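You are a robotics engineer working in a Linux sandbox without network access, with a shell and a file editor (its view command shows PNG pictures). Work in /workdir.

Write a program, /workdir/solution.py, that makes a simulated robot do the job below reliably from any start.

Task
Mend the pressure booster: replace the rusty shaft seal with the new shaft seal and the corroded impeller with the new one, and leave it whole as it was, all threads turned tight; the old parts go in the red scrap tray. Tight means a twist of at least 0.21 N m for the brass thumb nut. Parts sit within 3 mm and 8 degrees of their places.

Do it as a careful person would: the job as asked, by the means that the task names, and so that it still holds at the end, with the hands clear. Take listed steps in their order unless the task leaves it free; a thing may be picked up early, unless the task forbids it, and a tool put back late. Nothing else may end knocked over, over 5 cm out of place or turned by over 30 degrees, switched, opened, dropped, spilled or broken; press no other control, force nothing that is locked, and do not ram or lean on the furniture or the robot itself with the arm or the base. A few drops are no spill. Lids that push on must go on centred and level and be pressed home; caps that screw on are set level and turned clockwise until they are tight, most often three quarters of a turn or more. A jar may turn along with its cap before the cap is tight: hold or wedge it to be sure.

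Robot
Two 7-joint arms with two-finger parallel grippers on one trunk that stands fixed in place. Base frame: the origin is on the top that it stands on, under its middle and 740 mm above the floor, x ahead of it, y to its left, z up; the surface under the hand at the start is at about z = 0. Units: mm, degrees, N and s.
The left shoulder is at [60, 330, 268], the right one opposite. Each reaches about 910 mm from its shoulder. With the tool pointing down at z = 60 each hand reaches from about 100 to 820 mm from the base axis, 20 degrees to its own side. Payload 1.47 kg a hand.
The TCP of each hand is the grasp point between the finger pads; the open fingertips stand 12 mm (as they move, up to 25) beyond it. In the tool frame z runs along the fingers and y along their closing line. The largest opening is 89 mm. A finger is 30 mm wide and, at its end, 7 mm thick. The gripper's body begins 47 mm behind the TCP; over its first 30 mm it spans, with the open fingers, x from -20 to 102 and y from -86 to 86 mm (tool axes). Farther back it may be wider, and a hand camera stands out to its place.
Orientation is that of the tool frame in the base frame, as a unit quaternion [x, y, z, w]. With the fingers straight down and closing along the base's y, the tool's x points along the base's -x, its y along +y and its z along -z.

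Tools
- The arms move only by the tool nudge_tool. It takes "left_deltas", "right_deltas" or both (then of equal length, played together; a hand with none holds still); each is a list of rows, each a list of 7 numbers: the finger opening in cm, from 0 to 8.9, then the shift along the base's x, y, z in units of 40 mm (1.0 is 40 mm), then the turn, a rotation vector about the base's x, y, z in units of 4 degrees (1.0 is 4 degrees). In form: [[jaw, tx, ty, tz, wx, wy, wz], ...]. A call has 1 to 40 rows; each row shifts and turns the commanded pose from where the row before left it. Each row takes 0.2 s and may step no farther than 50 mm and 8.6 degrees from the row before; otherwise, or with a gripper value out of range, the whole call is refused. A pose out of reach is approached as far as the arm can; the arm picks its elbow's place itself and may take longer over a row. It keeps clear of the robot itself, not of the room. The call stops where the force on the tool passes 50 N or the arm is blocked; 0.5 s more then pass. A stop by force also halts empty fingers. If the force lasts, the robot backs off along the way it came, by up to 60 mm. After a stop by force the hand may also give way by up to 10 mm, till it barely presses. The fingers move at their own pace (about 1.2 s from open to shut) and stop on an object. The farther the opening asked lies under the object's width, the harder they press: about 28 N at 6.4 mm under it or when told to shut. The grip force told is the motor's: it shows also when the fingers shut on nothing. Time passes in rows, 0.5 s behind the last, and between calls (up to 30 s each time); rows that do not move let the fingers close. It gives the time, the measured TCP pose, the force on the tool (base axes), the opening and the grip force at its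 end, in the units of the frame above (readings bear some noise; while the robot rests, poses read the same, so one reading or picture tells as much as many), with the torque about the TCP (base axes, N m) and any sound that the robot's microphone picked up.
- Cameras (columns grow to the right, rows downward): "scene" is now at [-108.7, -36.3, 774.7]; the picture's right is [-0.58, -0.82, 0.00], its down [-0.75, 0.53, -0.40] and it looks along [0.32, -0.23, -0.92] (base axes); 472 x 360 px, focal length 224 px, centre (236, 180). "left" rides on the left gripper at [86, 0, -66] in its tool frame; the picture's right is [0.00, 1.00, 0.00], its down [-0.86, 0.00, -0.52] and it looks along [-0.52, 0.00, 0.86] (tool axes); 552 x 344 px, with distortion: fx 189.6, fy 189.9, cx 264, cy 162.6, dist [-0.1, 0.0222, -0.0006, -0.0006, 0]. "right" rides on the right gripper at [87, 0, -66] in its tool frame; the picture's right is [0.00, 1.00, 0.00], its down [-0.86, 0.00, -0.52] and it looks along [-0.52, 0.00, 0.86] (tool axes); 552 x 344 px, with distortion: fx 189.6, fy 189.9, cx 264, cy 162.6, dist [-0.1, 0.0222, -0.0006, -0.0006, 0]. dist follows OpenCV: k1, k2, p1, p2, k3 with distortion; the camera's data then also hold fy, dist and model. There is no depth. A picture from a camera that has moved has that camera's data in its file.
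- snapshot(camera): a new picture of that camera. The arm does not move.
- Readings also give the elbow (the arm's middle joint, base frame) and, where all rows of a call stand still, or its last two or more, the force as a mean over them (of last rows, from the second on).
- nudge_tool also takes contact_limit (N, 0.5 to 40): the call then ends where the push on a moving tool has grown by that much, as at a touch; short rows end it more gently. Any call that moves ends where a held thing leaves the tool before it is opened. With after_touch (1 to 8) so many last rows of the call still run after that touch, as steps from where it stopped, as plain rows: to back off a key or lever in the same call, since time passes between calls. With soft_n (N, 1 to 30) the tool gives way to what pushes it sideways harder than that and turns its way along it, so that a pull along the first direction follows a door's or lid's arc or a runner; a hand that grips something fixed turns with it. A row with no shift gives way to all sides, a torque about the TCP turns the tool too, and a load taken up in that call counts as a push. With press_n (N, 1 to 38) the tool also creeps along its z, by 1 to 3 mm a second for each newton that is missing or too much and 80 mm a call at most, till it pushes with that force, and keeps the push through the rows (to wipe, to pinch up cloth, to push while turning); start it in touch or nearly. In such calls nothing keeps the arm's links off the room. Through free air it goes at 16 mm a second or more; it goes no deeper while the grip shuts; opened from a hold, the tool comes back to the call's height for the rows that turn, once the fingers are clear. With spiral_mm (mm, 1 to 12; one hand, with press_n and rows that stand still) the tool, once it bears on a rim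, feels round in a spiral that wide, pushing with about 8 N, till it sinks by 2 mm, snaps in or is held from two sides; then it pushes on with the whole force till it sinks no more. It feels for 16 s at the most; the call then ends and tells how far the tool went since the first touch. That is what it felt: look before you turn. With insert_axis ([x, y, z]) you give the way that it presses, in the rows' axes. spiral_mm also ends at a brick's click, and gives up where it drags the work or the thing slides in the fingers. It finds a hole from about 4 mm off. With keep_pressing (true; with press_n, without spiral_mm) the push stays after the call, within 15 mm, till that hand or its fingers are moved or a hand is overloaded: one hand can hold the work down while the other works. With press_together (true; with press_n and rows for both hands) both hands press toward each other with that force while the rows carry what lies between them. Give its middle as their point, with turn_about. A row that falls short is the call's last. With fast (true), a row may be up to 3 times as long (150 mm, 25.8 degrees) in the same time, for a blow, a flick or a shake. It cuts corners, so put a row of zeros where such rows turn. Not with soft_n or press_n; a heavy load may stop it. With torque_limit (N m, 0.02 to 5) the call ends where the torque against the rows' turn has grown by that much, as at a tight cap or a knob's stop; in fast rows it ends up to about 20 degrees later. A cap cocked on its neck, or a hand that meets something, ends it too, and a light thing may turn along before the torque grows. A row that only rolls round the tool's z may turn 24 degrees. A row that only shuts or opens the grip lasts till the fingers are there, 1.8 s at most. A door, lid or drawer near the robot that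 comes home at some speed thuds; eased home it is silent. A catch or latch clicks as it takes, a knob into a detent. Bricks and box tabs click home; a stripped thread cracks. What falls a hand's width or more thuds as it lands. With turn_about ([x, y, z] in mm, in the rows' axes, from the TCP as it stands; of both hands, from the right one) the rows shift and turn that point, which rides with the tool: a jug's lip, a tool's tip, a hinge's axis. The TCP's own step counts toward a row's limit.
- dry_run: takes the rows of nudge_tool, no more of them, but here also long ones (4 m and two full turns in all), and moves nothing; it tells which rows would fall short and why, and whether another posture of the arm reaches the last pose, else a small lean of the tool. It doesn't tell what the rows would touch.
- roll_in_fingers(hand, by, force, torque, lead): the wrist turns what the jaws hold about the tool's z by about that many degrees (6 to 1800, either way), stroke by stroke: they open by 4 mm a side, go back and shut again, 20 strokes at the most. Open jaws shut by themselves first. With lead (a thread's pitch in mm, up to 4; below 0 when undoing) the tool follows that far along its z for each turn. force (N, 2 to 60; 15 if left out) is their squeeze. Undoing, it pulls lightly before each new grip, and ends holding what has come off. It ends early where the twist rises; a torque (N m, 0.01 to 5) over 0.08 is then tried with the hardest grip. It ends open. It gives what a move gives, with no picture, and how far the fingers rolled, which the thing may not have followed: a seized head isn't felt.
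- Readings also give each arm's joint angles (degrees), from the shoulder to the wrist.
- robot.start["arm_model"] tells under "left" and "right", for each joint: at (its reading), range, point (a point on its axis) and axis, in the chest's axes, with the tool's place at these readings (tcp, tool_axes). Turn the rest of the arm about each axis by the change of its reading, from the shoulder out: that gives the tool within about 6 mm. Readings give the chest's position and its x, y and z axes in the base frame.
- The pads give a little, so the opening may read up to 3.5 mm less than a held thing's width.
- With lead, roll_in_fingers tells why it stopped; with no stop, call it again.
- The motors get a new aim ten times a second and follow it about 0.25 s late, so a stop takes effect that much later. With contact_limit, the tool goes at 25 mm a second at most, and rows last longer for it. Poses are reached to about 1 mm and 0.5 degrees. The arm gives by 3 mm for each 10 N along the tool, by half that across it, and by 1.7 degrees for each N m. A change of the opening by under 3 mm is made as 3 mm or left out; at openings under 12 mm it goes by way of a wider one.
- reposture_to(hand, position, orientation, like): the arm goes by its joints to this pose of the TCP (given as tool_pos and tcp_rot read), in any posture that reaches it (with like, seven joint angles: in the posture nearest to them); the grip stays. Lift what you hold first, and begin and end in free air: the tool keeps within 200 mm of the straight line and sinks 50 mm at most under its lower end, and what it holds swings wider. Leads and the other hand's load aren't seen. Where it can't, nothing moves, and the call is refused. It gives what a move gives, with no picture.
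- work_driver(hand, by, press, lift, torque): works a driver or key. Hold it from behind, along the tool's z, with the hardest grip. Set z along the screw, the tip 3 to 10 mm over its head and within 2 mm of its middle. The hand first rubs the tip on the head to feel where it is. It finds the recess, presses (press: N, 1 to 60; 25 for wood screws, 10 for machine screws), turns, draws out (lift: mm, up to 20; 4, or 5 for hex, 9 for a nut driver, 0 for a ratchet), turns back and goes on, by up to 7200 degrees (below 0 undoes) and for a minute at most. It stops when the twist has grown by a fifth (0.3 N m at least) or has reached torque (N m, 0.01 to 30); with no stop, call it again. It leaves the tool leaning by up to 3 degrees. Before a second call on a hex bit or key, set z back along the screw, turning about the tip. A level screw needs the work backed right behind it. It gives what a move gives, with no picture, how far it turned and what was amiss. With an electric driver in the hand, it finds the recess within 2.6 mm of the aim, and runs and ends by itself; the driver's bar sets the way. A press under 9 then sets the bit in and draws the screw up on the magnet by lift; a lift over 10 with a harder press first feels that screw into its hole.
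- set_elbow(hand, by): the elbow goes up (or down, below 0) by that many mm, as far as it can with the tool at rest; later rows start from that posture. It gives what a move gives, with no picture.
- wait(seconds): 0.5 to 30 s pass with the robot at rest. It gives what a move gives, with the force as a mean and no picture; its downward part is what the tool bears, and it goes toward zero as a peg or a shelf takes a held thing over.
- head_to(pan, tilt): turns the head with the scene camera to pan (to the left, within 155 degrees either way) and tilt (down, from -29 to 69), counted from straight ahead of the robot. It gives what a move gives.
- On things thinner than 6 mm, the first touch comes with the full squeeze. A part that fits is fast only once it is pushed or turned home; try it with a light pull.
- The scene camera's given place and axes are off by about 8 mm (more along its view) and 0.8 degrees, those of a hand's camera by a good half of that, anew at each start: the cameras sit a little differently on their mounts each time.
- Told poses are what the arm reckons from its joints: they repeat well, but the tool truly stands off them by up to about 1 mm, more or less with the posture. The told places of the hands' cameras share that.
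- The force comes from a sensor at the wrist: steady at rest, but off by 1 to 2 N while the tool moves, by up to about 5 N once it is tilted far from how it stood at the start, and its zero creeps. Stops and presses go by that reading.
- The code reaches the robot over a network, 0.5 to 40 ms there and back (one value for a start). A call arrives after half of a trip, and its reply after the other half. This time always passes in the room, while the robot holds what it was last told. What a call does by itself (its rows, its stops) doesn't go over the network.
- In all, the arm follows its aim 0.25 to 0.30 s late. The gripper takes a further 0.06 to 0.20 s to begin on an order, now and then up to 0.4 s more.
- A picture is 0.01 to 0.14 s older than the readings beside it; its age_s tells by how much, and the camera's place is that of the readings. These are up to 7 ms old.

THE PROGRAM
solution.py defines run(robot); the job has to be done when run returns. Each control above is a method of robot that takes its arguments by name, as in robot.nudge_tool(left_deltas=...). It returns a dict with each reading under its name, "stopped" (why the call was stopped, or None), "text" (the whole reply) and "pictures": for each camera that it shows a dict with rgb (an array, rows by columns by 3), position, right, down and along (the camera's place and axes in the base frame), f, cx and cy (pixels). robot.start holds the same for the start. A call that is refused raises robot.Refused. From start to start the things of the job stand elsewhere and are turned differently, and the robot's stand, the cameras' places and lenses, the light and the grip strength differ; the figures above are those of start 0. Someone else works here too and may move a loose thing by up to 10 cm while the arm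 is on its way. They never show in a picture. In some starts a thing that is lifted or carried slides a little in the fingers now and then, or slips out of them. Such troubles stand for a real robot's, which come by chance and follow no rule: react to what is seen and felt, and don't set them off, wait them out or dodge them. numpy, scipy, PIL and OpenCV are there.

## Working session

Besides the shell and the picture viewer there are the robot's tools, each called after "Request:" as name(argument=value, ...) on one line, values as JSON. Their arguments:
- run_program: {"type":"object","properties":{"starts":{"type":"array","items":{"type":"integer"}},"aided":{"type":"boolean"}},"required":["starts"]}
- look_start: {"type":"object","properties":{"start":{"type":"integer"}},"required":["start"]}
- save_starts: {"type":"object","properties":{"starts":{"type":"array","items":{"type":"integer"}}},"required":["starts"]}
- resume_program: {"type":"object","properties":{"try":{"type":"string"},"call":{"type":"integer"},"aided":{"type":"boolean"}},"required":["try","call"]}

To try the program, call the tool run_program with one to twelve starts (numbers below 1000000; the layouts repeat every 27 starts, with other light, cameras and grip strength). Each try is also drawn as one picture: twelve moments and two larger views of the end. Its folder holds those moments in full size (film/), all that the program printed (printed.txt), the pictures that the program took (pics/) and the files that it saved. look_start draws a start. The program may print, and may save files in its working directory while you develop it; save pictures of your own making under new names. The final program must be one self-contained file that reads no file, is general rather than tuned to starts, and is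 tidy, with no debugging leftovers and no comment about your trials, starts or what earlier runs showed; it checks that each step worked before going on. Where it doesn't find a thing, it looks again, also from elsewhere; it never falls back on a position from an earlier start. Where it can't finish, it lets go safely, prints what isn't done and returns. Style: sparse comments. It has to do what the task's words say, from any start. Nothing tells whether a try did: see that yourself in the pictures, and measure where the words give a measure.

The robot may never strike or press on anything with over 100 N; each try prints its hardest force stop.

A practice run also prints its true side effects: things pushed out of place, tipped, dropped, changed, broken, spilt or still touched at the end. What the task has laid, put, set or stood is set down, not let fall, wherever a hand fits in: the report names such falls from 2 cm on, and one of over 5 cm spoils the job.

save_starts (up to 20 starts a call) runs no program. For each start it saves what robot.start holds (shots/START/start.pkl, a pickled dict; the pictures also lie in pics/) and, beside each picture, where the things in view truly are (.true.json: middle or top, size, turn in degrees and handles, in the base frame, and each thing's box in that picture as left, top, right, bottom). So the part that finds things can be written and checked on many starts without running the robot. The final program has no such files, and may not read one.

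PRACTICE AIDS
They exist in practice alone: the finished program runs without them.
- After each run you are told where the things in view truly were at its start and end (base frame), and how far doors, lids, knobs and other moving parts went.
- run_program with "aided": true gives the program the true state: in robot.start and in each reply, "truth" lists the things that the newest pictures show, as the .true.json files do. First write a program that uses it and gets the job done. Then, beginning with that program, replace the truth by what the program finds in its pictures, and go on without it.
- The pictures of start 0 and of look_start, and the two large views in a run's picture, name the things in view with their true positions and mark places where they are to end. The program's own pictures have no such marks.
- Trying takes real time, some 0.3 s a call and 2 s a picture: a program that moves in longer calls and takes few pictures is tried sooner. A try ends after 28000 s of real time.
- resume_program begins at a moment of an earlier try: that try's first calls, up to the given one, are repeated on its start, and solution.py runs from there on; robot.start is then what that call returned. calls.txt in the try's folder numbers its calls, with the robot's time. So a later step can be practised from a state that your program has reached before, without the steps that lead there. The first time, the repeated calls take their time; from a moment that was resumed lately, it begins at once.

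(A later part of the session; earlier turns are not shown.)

```bash
cd /workdir && cat build.sh && wc -l src/*.py dev/*.py && cat src/a_head.py src/b_arm.py
```

```text
#!/bin/sh
cd /workdir; cat src/*.py > solution.py; [ "$1" = final ] || cat dev/debug.py >> solution.py; python3 -c "exec(open('solution.py').read())"
   53 src/a_head.py
   72 src/b_arm.py
   78 src/c_room.py
  116 src/d_view.py
  125 src/e_shapes.py
   95 src/f_driver.py
  450 src/g_job.py
   40 dev/cal.py
   20 dev/data.py
   57 dev/debug.py
   75 dev/ex.py
   16 dev/find_test.py
   39 dev/kin.py
   16 dev/lay.py
   25 dev/plan_test.py
 1277 total
"""Mends the pressure booster: strips it, scraps the old impeller and seal, fits the new ones and closes it again."""
from collections import namedtuple

import cv2
import numpy as np
from scipy import ndimage
from scipy.optimize import least_squares
from scipy.spatial import cKDTree
from scipy.spatial.transform import Rotation

UP = np.array([0.0, 0.0, 1.0])


class Failed(Exception):
    """A step did not work."""


def wrap(angle, period=360):
    return (angle + period / 2) % period - period / 2


def direction(angle):
    a = np.radians(angle)
    return np.stack([np.cos(a), np.sin(a)], -1)


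def bearing(v):
    return np.degrees(np.arctan2(v[..., 1], v[..., 0]))


def length(v):
    return np.linalg.norm(v, axis=-1)


def turned(xy, angle):
    c, s = np.moveaxis(direction(angle), -1, 0)
    return np.stack([c * xy[..., 0] - s * xy[..., 1], s * xy[..., 0] + c * xy[..., 1]], -1)


def at_height(xy, z):
    return np.concatenate([xy[..., :2], np.broadcast_to(z, xy.shape[:-1])[..., None]], -1)


def grid(*axes):
    return np.stack(np.meshgrid(*axes, indexing='ij'), -1).astype(float)


def placed(points, pose):
    """`points` of a thing that stands at each pose (x, y, z, turn)."""
    pose = np.expand_dims(pose, tuple(range(-points.ndim, -1)))
    return at_height(turned(points, pose[..., 3]) + pose[..., :2], points[..., 2] + pose[..., 2])


# ---- The arms: kinematics and room needed ----

SIDE = {'left': 1, 'right': -1}
JOINTS = np.array([[0, 0, 268], [0, 0, 268], [0, 0, 561], [52.5, 0, 561], [-25, 0, 903.5], [-25, 0, 903.5],
                   [-101, 0, 1000.5]])
TCP = np.array([-101, 0, 1150.3])
JOINT_RANGE = np.array([[-170, -110, -170, 25, -170, -90, -150], [170, 110, 170, 177, 170, 170, 150]])
PINCH = 19.0  # parts are held this far beyond the TCP, near the ends of the pads


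def foot(hand):
    return np.array([60.0, 330.0 * SIDE[hand]])


def attitude(heading, lean=0):
    """Fingers down, the camera toward `heading`, the wrist leaning toward the camera by `lean`."""
    return Rotation.from_euler('ZY', np.stack(np.broadcast_arrays(heading + 180, 180 - lean), -1), degrees=True)


def link_frames(hand, q):
    rot, shift, frames = np.eye(3)[None], at_height(foot(hand), 0)[None], []
    for i, point in enumerate(JOINTS):
        axis = np.array([0, 1, 0] if i % 2 else [0, 0, -SIDE[hand]])
        step = Rotation.from_rotvec(np.outer(q[:, i], axis), degrees=True).as_matrix()
        shift, rot = shift + rot @ point - rot @ step @ point, rot @ step
        frames.append((rot, shift, rot @ axis))
    return frames, rot @ TCP + shift, rot * [-1, -1, 1]


def postures(hand, pinch, rot):
    """Joint angles, with the elbow upright, that bring the pinch point to each pose, and whether they do."""
    tcp = np.atleast_2d(pinch - rot.apply([0, 0, PINCH]))
    axes = rot.as_matrix().reshape(-1, 3, 3)
    outward = bearing(tcp[:, :2] - 200 * axes[:, :2, 2] - foot(hand))
    q = np.tile([0.0, -5, 0, 115, 0, 70, 0], (len(tcp), 1))
    q[:, 0], q[:, 6] = -SIDE[hand] * outward, SIDE[hand] * wrap(bearing(axes[:, :, 0]) - outward)
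    free = [0, 1, 3, 4, 5, 6]
    for _ in range(10):
        frames, tip, tool = link_frames(hand, q)
        error = np.c_[(tcp - tip) / 1000, Rotation.from_matrix(axes @ tool.transpose(0, 2, 1)).as_rotvec()]
        rates = np.stack([np.c_[np.cross(a, tip - r @ p - s) / 1000, a] for (r, s, a), p in zip(frames, JOINTS)], 1)
        rates = rates[:, free]
        step = np.linalg.solve(rates @ rates.transpose(0, 2, 1) + 1e-5 * np.eye(6), rates @ error[..., None])
        q[:, free] += np.degrees(step[..., 0]).clip(-25, 25)
    return q, (length(error) < 1e-3) & (q > JOINT_RANGE[0]).all(1) & (q < JOINT_RANGE[1]).all(1)


LINK_BALLS = {  # x, y toward the other arm, z, radius, with all joints at zero
    1: [[0, 72, 268, 50], [0, 65, 330, 48], [0, 10, 390, 48], [0, 0, 450, 46]],
    2: [[10, 0, 510, 46], [52, 0, 561, 48]],
    3: [[52, -62, 561, 48], [20, -55, 625, 44], [-20, -10, 680, 44], [-25, 0, 740, 42]],
    4: [[-25, 0, 800, 46], [-25, 0, 850, 58], [-25, 0, 903, 58]],
    5: [[-101, 0, 880, 46], [-101, 0, 930, 45], [-101, 0, 980, 42]]}


def hand_balls(opening):
    y = opening / 2
    half = np.array([[9, y + 4, 18, 6], [-9, y + 4, 18, 6], [8, y + 5, 5, 8], [-8, y + 5, 5, 8], [0, y + 6, -14, 16],
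                     [0, y + 18, -38, 17], [0, y + 28, -64, 16], [0, 30, -68, 23], [0, 18, -100, 33]])
    return np.vstack([half, half * [1, -1, 1, 1],
                      [[0, 0, -68, 24], [0, 0, -135, 42], [-32, 0, -92, 22], [55, 0, -88, 12], [86, 0, -66, 19]]])


def balls(hand, q, opening):
    """Centres, for each posture, and radii of balls that cover an arm."""
    frames, tcp, tool = link_frames(hand, q)
    groups = [(*frames[i][:2], np.array(b) * [1, -SIDE[hand], 1, 1]) for i, b in LINK_BALLS.items()]
    groups.append((tool, tcp, hand_balls(opening)))
    centres = [b[:, :3] @ rot.transpose(0, 2, 1) + shift[:, None] for rot, shift, b in groups]
    return np.concatenate(centres, 1), np.concatenate([b[:, 3] for *_, b in groups])
```

```bash
cd /workdir && cat src/c_room.py src/d_view.py
```

```text
TRAVEL_Z = 350.0
LEAFLET_SLOPE = np.array([np.sin(np.radians(30)), 0, np.cos(np.radians(30))])
STUDS = 62 * direction(np.array([0, 117, -117]))  # the pump's x runs from its axis away from its side outlet
WORK_ZONE = np.array([[-700, -675], [455, 675]])
SET_DOWN_ZONE = np.array([[-90, -560], [330, 560]])


class Pose(namedtuple('Pose', 'point heading lean')):
    """Where the hand's pinch point is and how the hand stands."""

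    def raised(self, by):
        return self._replace(point=self.point + by * UP)

    def backed_to(self, z):
        rise = z - self.point[..., 2]
        aside = (rise * np.tan(np.radians(self.lean)))[..., None] * direction(self.heading)
        return self._replace(point=self.point + at_height(aside, rise))


def reaching(tip, heading, lean):
    """The pose over tip's x and y in which the fingers' lowest corner is at tip's z."""
    drop = 5.5 * np.cos(np.radians(lean)) + 15 * np.abs(np.sin(np.radians(lean)))
    return Pose(tip + np.multiply.outer(drop, UP), heading, lean)


def span(low, high):
    return np.linspace(low, high, int((high - low) / 8) + 2)


def drum(centre, radius, low, high):
    rim = direction(span(0, 7 * radius) * 360 / (7 * radius))
    return np.vstack([at_height(centre + radius * rim, z) for z in span(low, high)]
                     + [at_height(centre + r * rim, high) for r in span(0, radius)])


def block(low, high):
    return grid(*map(span, low, high)).reshape(-1, 3)


class Room:
    """What the working arm has to keep clear of, as clouds of points."""

    def __init__(self, hand, pump):
        self.hand, self.pump = hand, pump
        pole = drum((0, 0), 36, 100, 700)
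        pole[:, 0] += 6 - 0.264 * pole[:, 2]
        self.fixed = [pole, drum((0, 0), 48, 0, 50), block((-105, -26, 90), (81, 26, 112))]
        for x, y in map(foot, SIDE):
            self.fixed += [drum((x, y), 66, 0, 320), block((x - 100, y - 25, 10), (x - 50, y + 25, 60))]
        flange = drum((0, 0), 75, 104, 112)
        body = [block((-80, -80, 10), (80, 80, 10)), drum((0, 0), 60, 10, 95), flange[length(flange[:, :2]) > 60]]
        self.fixed.append(placed(np.vstack(body + [drum(stud, 3, 112, 180) for stud in STUDS]), pump))

    def inside(self, zone, points):
        local = turned(points[..., :2] - self.pump[:2], -self.pump[3])
        return np.minimum(local - zone[0], zone[1] - local).min(-1)

    def clearance(self, poses, opening, others, lift=0):
        """The least room on the way down to each of these poses; below zero where the arm can't reach."""
        clear = poses.raised(lift)
        way = [poses] + [clear.backed_to(np.minimum(clear.point[:, 2] + rise, TRAVEL_Z))
                         for rise in (12, 30, 55, 85, 130, 200, 400)]
        heading, lean = np.tile(poses.heading, len(way)), np.tile(poses.lean, len(way))
        q, reached = postures(self.hand, np.vstack([p.point for p in way]), attitude(heading, lean))
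        centres, radii = balls(self.hand, q, opening)
        tree = cKDTree(np.vstack(self.fixed + others), balanced_tree=False, compact_nodes=False)
        things = tree.query(centres, distance_upper_bound=90)[0]
        things[:, :len(LINK_BALLS[1])] = np.inf  # the shoulder sits on the arm's own foot
        room = (np.minimum(self.inside(WORK_ZONE, centres), things) - radii).min(1)
        room = np.minimum(room, (centres[:, -3:, 2] - radii[-3:]).min(1))
        return np.where(reached, room, -1).reshape(len(way), -1).min(0)

    def awkwardness(self, poses, opening, others, lift=0):
        room = self.clearance(poses, opening, others, lift)
        wrist = np.abs(wrap(poses.heading - bearing(poses.point[:, :2] - foot(self.hand))))
        return np.where(room > 2, np.maximum(0, 25 - room) ** 2 / 10 + np.abs(poses.lean) + wrist / 30, np.inf)


# ---- Seeing ----

COLOURS = {  # ranges of log(R/G) and log(G/B), the picture's colour cast taken out
    'brass': (-0.1, 0.55, 0.5, 9), 'blue': (-9, -0.2, -0.6, -0.08), 'red': (0.6, 9, -0.3, 0.25),
    'green': (-9, -0.15, 0.0, 0.5), 'rust': (0.2, 0.9, 0.05, 0.7), 'steel': (-0.12, 0.12, -0.2, 0.12)}


class View:
    """A picture and its camera. `mount` corrects the camera's told place (mm) and axes (degrees)."""

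    def __init__(self, picture, mount=np.zeros(6)):
        self.picture, self.masks = picture, {}
        self.remount(mount)
        self.rgb = cv2.GaussianBlur(np.float32(picture['rgb']), (0, 0), 0.7)
        self.level = np.log(self.rgb + 12)
        tint = -np.diff(self.level, axis=2)
        self.tint = tint - np.median(tint[length(tint) < 0.3], axis=0)
        gx, gy = (cv2.Scharr(self.level, -1, *order, scale=1 / 32) for order in ((1, 0), (0, 1)))
        self.slope = np.sqrt((gx * gx + gy * gy).mean(2))
        doubled = np.dstack([(gx * gx - gy * gy).mean(2), (2 * gx * gy).mean(2)])
        self.grain = doubled / (self.slope ** 2 + 0.025 ** 2)[..., None]

    def remount(self, mount):
        told = np.array([self.picture[key] for key in ('right', 'down', 'along')]).T
        self.eye = self.picture['position'] + told @ mount[:3]
        self.axes = told @ Rotation.from_rotvec(mount[3:], degrees=True).as_matrix()

    def project(self, points):
        p = self.picture
        local = np.float32((points - self.eye) @ self.axes)
        x, y = np.moveaxis((local[..., :2] / np.maximum(local[..., 2:], 1)).clip(-3, 3), -1, 0)
        k1, k2, p1, p2, k3 = np.float32(p.get('dist', np.zeros(5)))
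        rr = x * x + y * y
        gain = 1 + rr * (k1 + rr * (k2 + rr * k3)) + 2 * (p1 * y + p2 * x)
        return np.stack([(x * gain + p2 * rr) * p['f'] + p['cx'], (y * gain + p1 * rr) * p.get('fy', p['f']) + p['cy']], -1)

    def colour(self, name):
        if name not in self.masks:
            if name.startswith('not '):
                mask = 1 - self.colour(name[4:])
            elif name == 'dark':
                grey = self.level.mean(2)
                mask = ((cv2.GaussianBlur(grey, (0, 0), 9) - grey) / 0.4).clip(0, 1)
            else:
                mask = ((self.tint > COLOURS[name][::2]) & (self.tint < COLOURS[name][1::2])).all(2)
            self.masks[name] = np.float32(mask)
        return self.masks[name]

    def read(self, image, points, outside=0):
        return sample(image, self.project(points), outside)


def sample(image, pixels, outside=0):
    flat = np.float32(pixels).reshape(-1, 2)
    packed = np.resize(flat, (len(flat) // 4096 + 1, 4096, 2))
    values = cv2.remap(np.float32(image), packed, None, cv2.INTER_LINEAR, borderValue=(outside,) * 4)
    return values.reshape(-1, *image.shape[2:])[:len(flat)].reshape(pixels.shape[:-1] + image.shape[2:])


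def ring(radius, z, centre=(0, 0), n=20):
    """Edge pieces, as pairs of close points, round a level circle."""
    return at_height(centre + radius * direction(np.arange(n)[:, None] * 360 / n + [-2, 2]), z)


def outline(corners, n=5):
    corners = np.array(corners, float)
    share = ((np.arange(n)[:, None] + [0.95, 1.05]) / (n + 1))[..., None]
    return np.concatenate([a + share * (b - a) for a, b in zip(corners, np.roll(corners, -1, 0))])


def oblong(x, y, z, n=5):
    return outline([[x, y, z], [-x, y, z], [-x, -y, z], [x, -y, z]], n)


def pieces(view, edges):
    ends = view.project(edges)
    run = ends[..., 1, :] - ends[..., 0, :]
    return ends.mean(-2), run[..., ::-1] * np.float32([1, -1]) / (length(run)[..., None] + 1e-9)


def agreement(view, edges):
    """How well the picture's edges run along these edge pieces, from -1 to 1."""
    middle, normal = pieces(view, edges)
    grain, nx, ny = sample(view.grain, middle), normal[..., 0], normal[..., 1]
    return (grain[..., 0] * (nx * nx - ny * ny) + grain[..., 1] * 2 * nx * ny).mean(-1)


def snap_to_edges(view, edges_for, spread, reach=2.5):
    """The small change of some parameters that lays `edges_for(change)` on the picture's nearest edges."""
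    change, offsets = np.zeros(len(spread)), np.linspace(-reach, reach, 21)
    for _ in range(3):
        middle, normal = pieces(view, edges_for(change))
        across = middle[:, None] + offsets[:, None] * normal[:, None]
        step = length(sample(view.rgb, across + 0.7 * normal[:, None]) - sample(view.rgb, across - 0.7 * normal[:, None]))
        peak = step.max(1) + 1e-6
        share = (step / peak[:, None]) ** 12 + 1e-9
        found = middle + normal * (share @ offsets / share.sum(1))[:, None]
        weight = np.minimum(1, peak / 20) * (np.maximum(step[:, 0], step[:, -1]) < 0.97 * peak)

        def misfit(c):
            return np.r_[weight * ((pieces(view, edges_for(c))[0] - found) * normal).sum(1), 0.5 * c / spread]
        change = solve(misfit, change)
    return change


def solve(misfit, start):
    def slopes(x):
        return np.stack([(misfit(x + d) - misfit(x - d)) / 0.1 for d in 0.05 * np.eye(len(x))], 1)
    return least_squares(misfit, start, slopes, loss='soft_l1', f_scale=0.4, xtol=1e-4, ftol=1e-4).x


def around(pose, reach, step, turns=(0,)):
    span = np.arange(-reach, reach + step / 2, step)
    return pose + grid(span, span, [0], turns).reshape(-1, 4)
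```

```bash
cd /workdir && cat src/e_shapes.py src/f_driver.py
```

```text
# A shape has coloured spots and edges; it looks the same again after `period` degrees, or at any turn with 0.
Shape = namedtuple('Shape', 'spots edges period')


def spots(radius, z, centre=(0, 0), n=8):
    return ring(radius, z, centre, n)[:, 0]


def impeller_shapes(colour):
    disc = [(colour, np.vstack([spots(30, 8, n=12), spots(18, 8)])), ('not ' + colour, spots(44, 4, n=12))]
    return Shape(disc, ring(35.5, 3), 0), Shape(disc, np.vstack([oblong(10, 10, 20), oblong(4.9, 3.6, 20)]), 180)


def on_leaflet(points):
    """From places on the sheet, counted from the middle of its big top view, to the leaflet's frame."""
    return points[..., :1] * LEAFLET_SLOPE + points[..., 1:2] * [0, 1, 0] + 56 * UP


SEAL_SEAT, IMPELLER_SEAT, CASING_SEAT, NUT_SEAT = 117, 139, 112, 164  # heights of the parts' undersides
SHAFT_TOP, STUD_TOP = 157, 180
NUT = [Shape([('brass', spots(9, 15))], np.vstack([ring(13.3, 15), ring(3.7, 15, n=12)]), 0)]
SEAL = [Shape([('dark', spots(2, 22, n=4)), ('steel', spots(10, 22))], np.vstack([ring(13.7, 22), ring(5.1, 22)]), 0)]
RUSTY_SEAL = [Shape([('rust', spots(10, 22))], ring(13.7, 22), 0)]
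PIPE = np.vstack([ring(12.5, 80), ring(19.5, 80)])
DOME = [('blue', np.vstack([spots(16, 80), spots(42, 52, n=12)]))]
BOSSES = np.vstack([ring(r, 52, stud, 10) for stud in STUDS for r in (4.2, 10.5)])
CASING = Shape(DOME, PIPE, 0), Shape(DOME, np.vstack([PIPE, BOSSES]), 360)
TRAY = (Shape([('red', spots(45, 6))], ring(0, 0, n=1), 0),
        Shape([('red', oblong(76, 51, 16)[:, 0]), ('not red', oblong(99, 74, 16)[:, 0])], oblong(85, 60, 28), 180))
SHEET = oblong(150, 210, 0, 8) + [86, 126, 0]
LEAFLET = (Shape([('blue', on_leaflet(spots(26, 0))), ('not blue', on_leaflet(spots(62, 0)))], ring(0, 0, n=1), 0),
           Shape([('blue', on_leaflet(np.vstack([spots(26, 0)] + [spots(12, 0, c, 4) for c in ((32, 150), (158, 274), (156, -24))]))),
                  ('not blue', on_leaflet(spots(62, 0)))],
                 on_leaflet(np.vstack([SHEET, oblong(52, 52, 0)])), 360))


def likeness(views, shape, poses, votes=1):
    """Colour and edge match, up to 2, of the shape at each pose: the mean of its `votes` best views."""
    edges, scores = placed(shape.edges, poses), []
    patches = [(colour, placed(points, poses)) for colour, points in shape.spots]
    for view in views:
        tint = np.prod([view.read(view.colour(colour), points).mean(-1) for colour, points in patches], 0)
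        scores.append(tint + np.minimum(1, 2 * tint) * agreement(view, edges))
    return np.sort(scores, 0)[-votes:].mean(0)


def search(views, shapes, centre, reach, step, votes=1, tries=3):
    """The best few (score, pose) of a thing within reach of a pose, best first."""
    rough, fine = shapes[0], shapes[-1]
    poses = around(centre * [1, 1, 1, 0], reach, step)
    colour, points = rough.spots[0]
    probes = placed(points[::len(points) // 2], poses)
    poses = poses[sum(view.read(view.colour(colour), probes).max(1) > 0 for view in views) >= votes]
    scores, found = likeness(views, rough, poses, votes), []
    while len(poses) and len(found) < tries:
        peak = poses[scores.argmax()]
        near = around(peak, 1.5 * step, step / 2, np.arange(0, fine.period or 1, 3))
        near = around(near[likeness(views, fine, near, votes).argmax()], step / 2, step / 4, (-1, 0, 1))
        fit = likeness(views, fine, near, votes)
        found.append((fit.max(), near[fit.argmax()]))
        far = length(poses - peak) > 25
        poses, scores = poses[far], scores[far]
    return sorted(found, key=lambda f: -f[0])


def sight_pump(view):
    """Roughly where the pump stands in a head picture: a blue dome with brass round it."""
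    poses = grid(np.arange(-200, 600, 6), np.arange(-600, 600, 6), [0], [0]).reshape(-1, 4)
    blue = view.read(view.colour('blue'), placed(np.vstack([spots(25, 165), spots(42, 165, n=12)]), poses))
    brass = view.read(view.colour('brass'), placed(spots(62, 177, n=40), poses))
    scores = blue.mean(1) + 2 * np.minimum(brass.mean(1), 0.2)
    return poses[scores.argmax()] if scores.max() > 0.9 else None


def sight_nuts(view, pump):
    tops = np.vstack([spots(9, NUT_SEAT + 15, stud) for stud in STUDS])
    poses = around(pump, 40, 4, np.arange(0, 120, 4))
    pump = poses[view.read(view.colour('brass'), placed(tops, poses)).mean(1).argmax()]
    for stud in placed(at_height(STUDS, NUT_SEAT), pump):
        for score, pose in search([view], NUT, np.r_[stud, 0], 12, 2, tries=1):
            if score > 1.55:
                yield refined(view, NUT[0], pose)[:3] + 15 * UP


def refined(view, shape, pose):
    dx, dy, turn = snap_to_edges(view, lambda c: placed(shape.edges, pose + [c[0], c[1], 0, c[2]]), [5, 5, 5])
    return pose + [dx, dy, 0, turn]


def calibrate(views, pump):
    """The camera's mount error and the pump's pose, from the three nuts seen from several sides."""
    seen = [(view, top, view.project(top)) for view in views for top in sight_nuts(view, pump)]
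    if len(seen) < 8:
        return None
    fits = []
    for turn in bearing(seen[0][1] - pump[:3]) + np.array([0, 120, 240]):
        guess = np.r_[pump[:3], turn]
        studs = [length(placed(at_height(STUDS, top[2]), guess) - top).argmin() for _, top, _ in seen]

        def misfit(x):
            for view in views:
                view.remount(x[:6])
            tops = placed(at_height(STUDS, NUT_SEAT + 15), guess + [x[6], x[7], 0, x[8]])
            off = [view.project(tops[stud]) - pixel for (view, _, pixel), stud in zip(seen, studs)]
            return np.r_[np.ravel(off), 0.3 * x[:6] / [4, 4, 6, 0.5, 0.5, 0.5]]
        x = solve(misfit, np.zeros(9))
        fits.append((np.abs(misfit(x)).mean(), x[:6], guess + [x[6], x[7], 0, x[8]]))
    error, mount, pump = min(fits, key=lambda fit: fit[0])
    for view in views:
        view.remount(mount)
    return (mount, pump) if error < 0.6 else None


def bareness(views, cells):
    """For each cell of the bench, the share of views that show it plain and grey."""
    plain = seen = 0
    for view in views:
        open_sight = np.ones(view.slope.shape)
        open_sight[185:, 150:380] = open_sight[260:] = 0  # the hand itself
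        counts = (view.read(open_sight, cells) > 0.9) & (length(cells - view.eye) < 1.6 * view.eye[2])
        smooth = (cv2.GaussianBlur(view.slope, (0, 0), 1.5) < 0.024) & (length(view.tint) < 0.16)
        plain, seen = plain + counts * view.read(smooth & (view.rgb.mean(2) > 40), cells), seen + counts
    return ndimage.median_filter(plain / np.maximum(seen, 1), 5), seen


# ---- Moving one arm ----

class Arm:
    def __init__(self, robot, hand):
        self.robot, self.hand, self.reply = robot, hand, robot.start
        self.opening = float(self['finger_gap'])
        self.mount = np.zeros(6)
        self.held = None

    def __getitem__(self, reading):
        return np.array(self.reply[f'{self.hand}_{reading}'], float)

    @property
    def pose(self):
        x, _, z = Rotation.from_quat(self['tcp_rot']).as_matrix().T
        return Pose(self['tool_pos'] + PINCH * z, bearing(x), -np.degrees(np.arcsin(x[2])))

    def rows(self, way, step, turn):
        """Rows along a list of poses and finger openings, and the opening they end with."""
        tcp, rot, opening, rows = self['tool_pos'], Rotation.from_quat(self['tcp_rot']), self.opening, []
        for stop in way:
            if not isinstance(stop, Pose):
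                opening = stop
                rows.append([opening / 10, 0, 0, 0, 0, 0, 0])
                continue
            next_rot = attitude(stop.heading, stop.lean)
            next_tcp = stop.point - next_rot.apply(PINCH * UP)
            shift, spin = next_tcp - tcp, (next_rot * rot.inv()).as_rotvec(degrees=True)
            n = int(max(length(shift) / step, length(spin) / turn)) + 1
            rows += [[opening / 10, *(shift / n / 40).tolist(), *(spin / n / 4).tolist()]] * n
            tcp, rot = next_tcp, next_rot
        return rows, opening

    def move(self, *way, step=30, turn=8, **limits):
        """Goes through poses and finger openings; tells whether one of the given limits ended it."""
        rows, self.opening = self.rows(way, step, turn)
        for first in range(0, len(rows), 40):
            self.reply = self.robot.nudge_tool(**{self.hand + '_deltas': rows[first:first + 40]}, **limits)
            if self.check(limits):
                return True
        return False

    def check(self, may_stop=False):
        stopped = self.reply['stopped']
        if self.held and ('left the tool' in str(stopped) or self['finger_gap'] < self.held.kind.width - 6):
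            name, self.held = self.held.name, None
            raise Failed(f'the {name} slipped out of the fingers')
        if stopped and not may_stop:
            raise Failed(f'the arm was stopped: {stopped}')
        return bool(stopped)

    def can_go(self, *way):
        rows = self.rows(way, 60, 25)[0]
        return 'would fall short' not in self.robot.dry_run(**{self.hand + '_deltas': rows})['text']

    def settle(self, pose, **how):
        self.move(pose, **how)
        if length(self.pose.point - pose.point) > 0.7:
            self.move(pose)

    def touch(self, pose, force=3):
        return self.move(pose, step=1.5, contact_limit=force)

    def press(self, force, **how):
        self.move(*[self.opening] * 3, press_n=force, insert_axis=[0, 0, -1], **how)

    def rise(self, lift=0):
        clear = self.pose.raised(lift)
        if clear.point[2] < TRAVEL_Z - 15:
            self.move(clear, clear.backed_to(TRAVEL_Z))

    def swing_to(self, pose):
        rot = attitude(pose.heading, pose.lean)
        try:
            self.reply = self.robot.reposture_to(
                hand=self.hand, position=(pose.point - rot.apply(PINCH * UP)).tolist(),
                orientation=rot.as_quat().tolist(), like=postures(self.hand, pose.point, rot)[0][0].tolist())
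        except self.robot.Refused:
            return False
        self.check()
        return True

    def hover(self, pose, lift=0):
        """Goes high over a pose; tells whether the way down to it is open."""
        self.rise()
        return self.swing_to(pose.raised(lift).backed_to(TRAVEL_Z)) and self.can_go(pose.raised(lift), pose)

    def park(self):
        self.rise()
        self.swing_to(Pose(at_height(foot(self.hand) + [330, 0], 480), -90 * SIDE[self.hand], 0))

    def look(self):
        return View(self.robot.snapshot(camera=self.hand)['pictures'][self.hand], self.mount)
```

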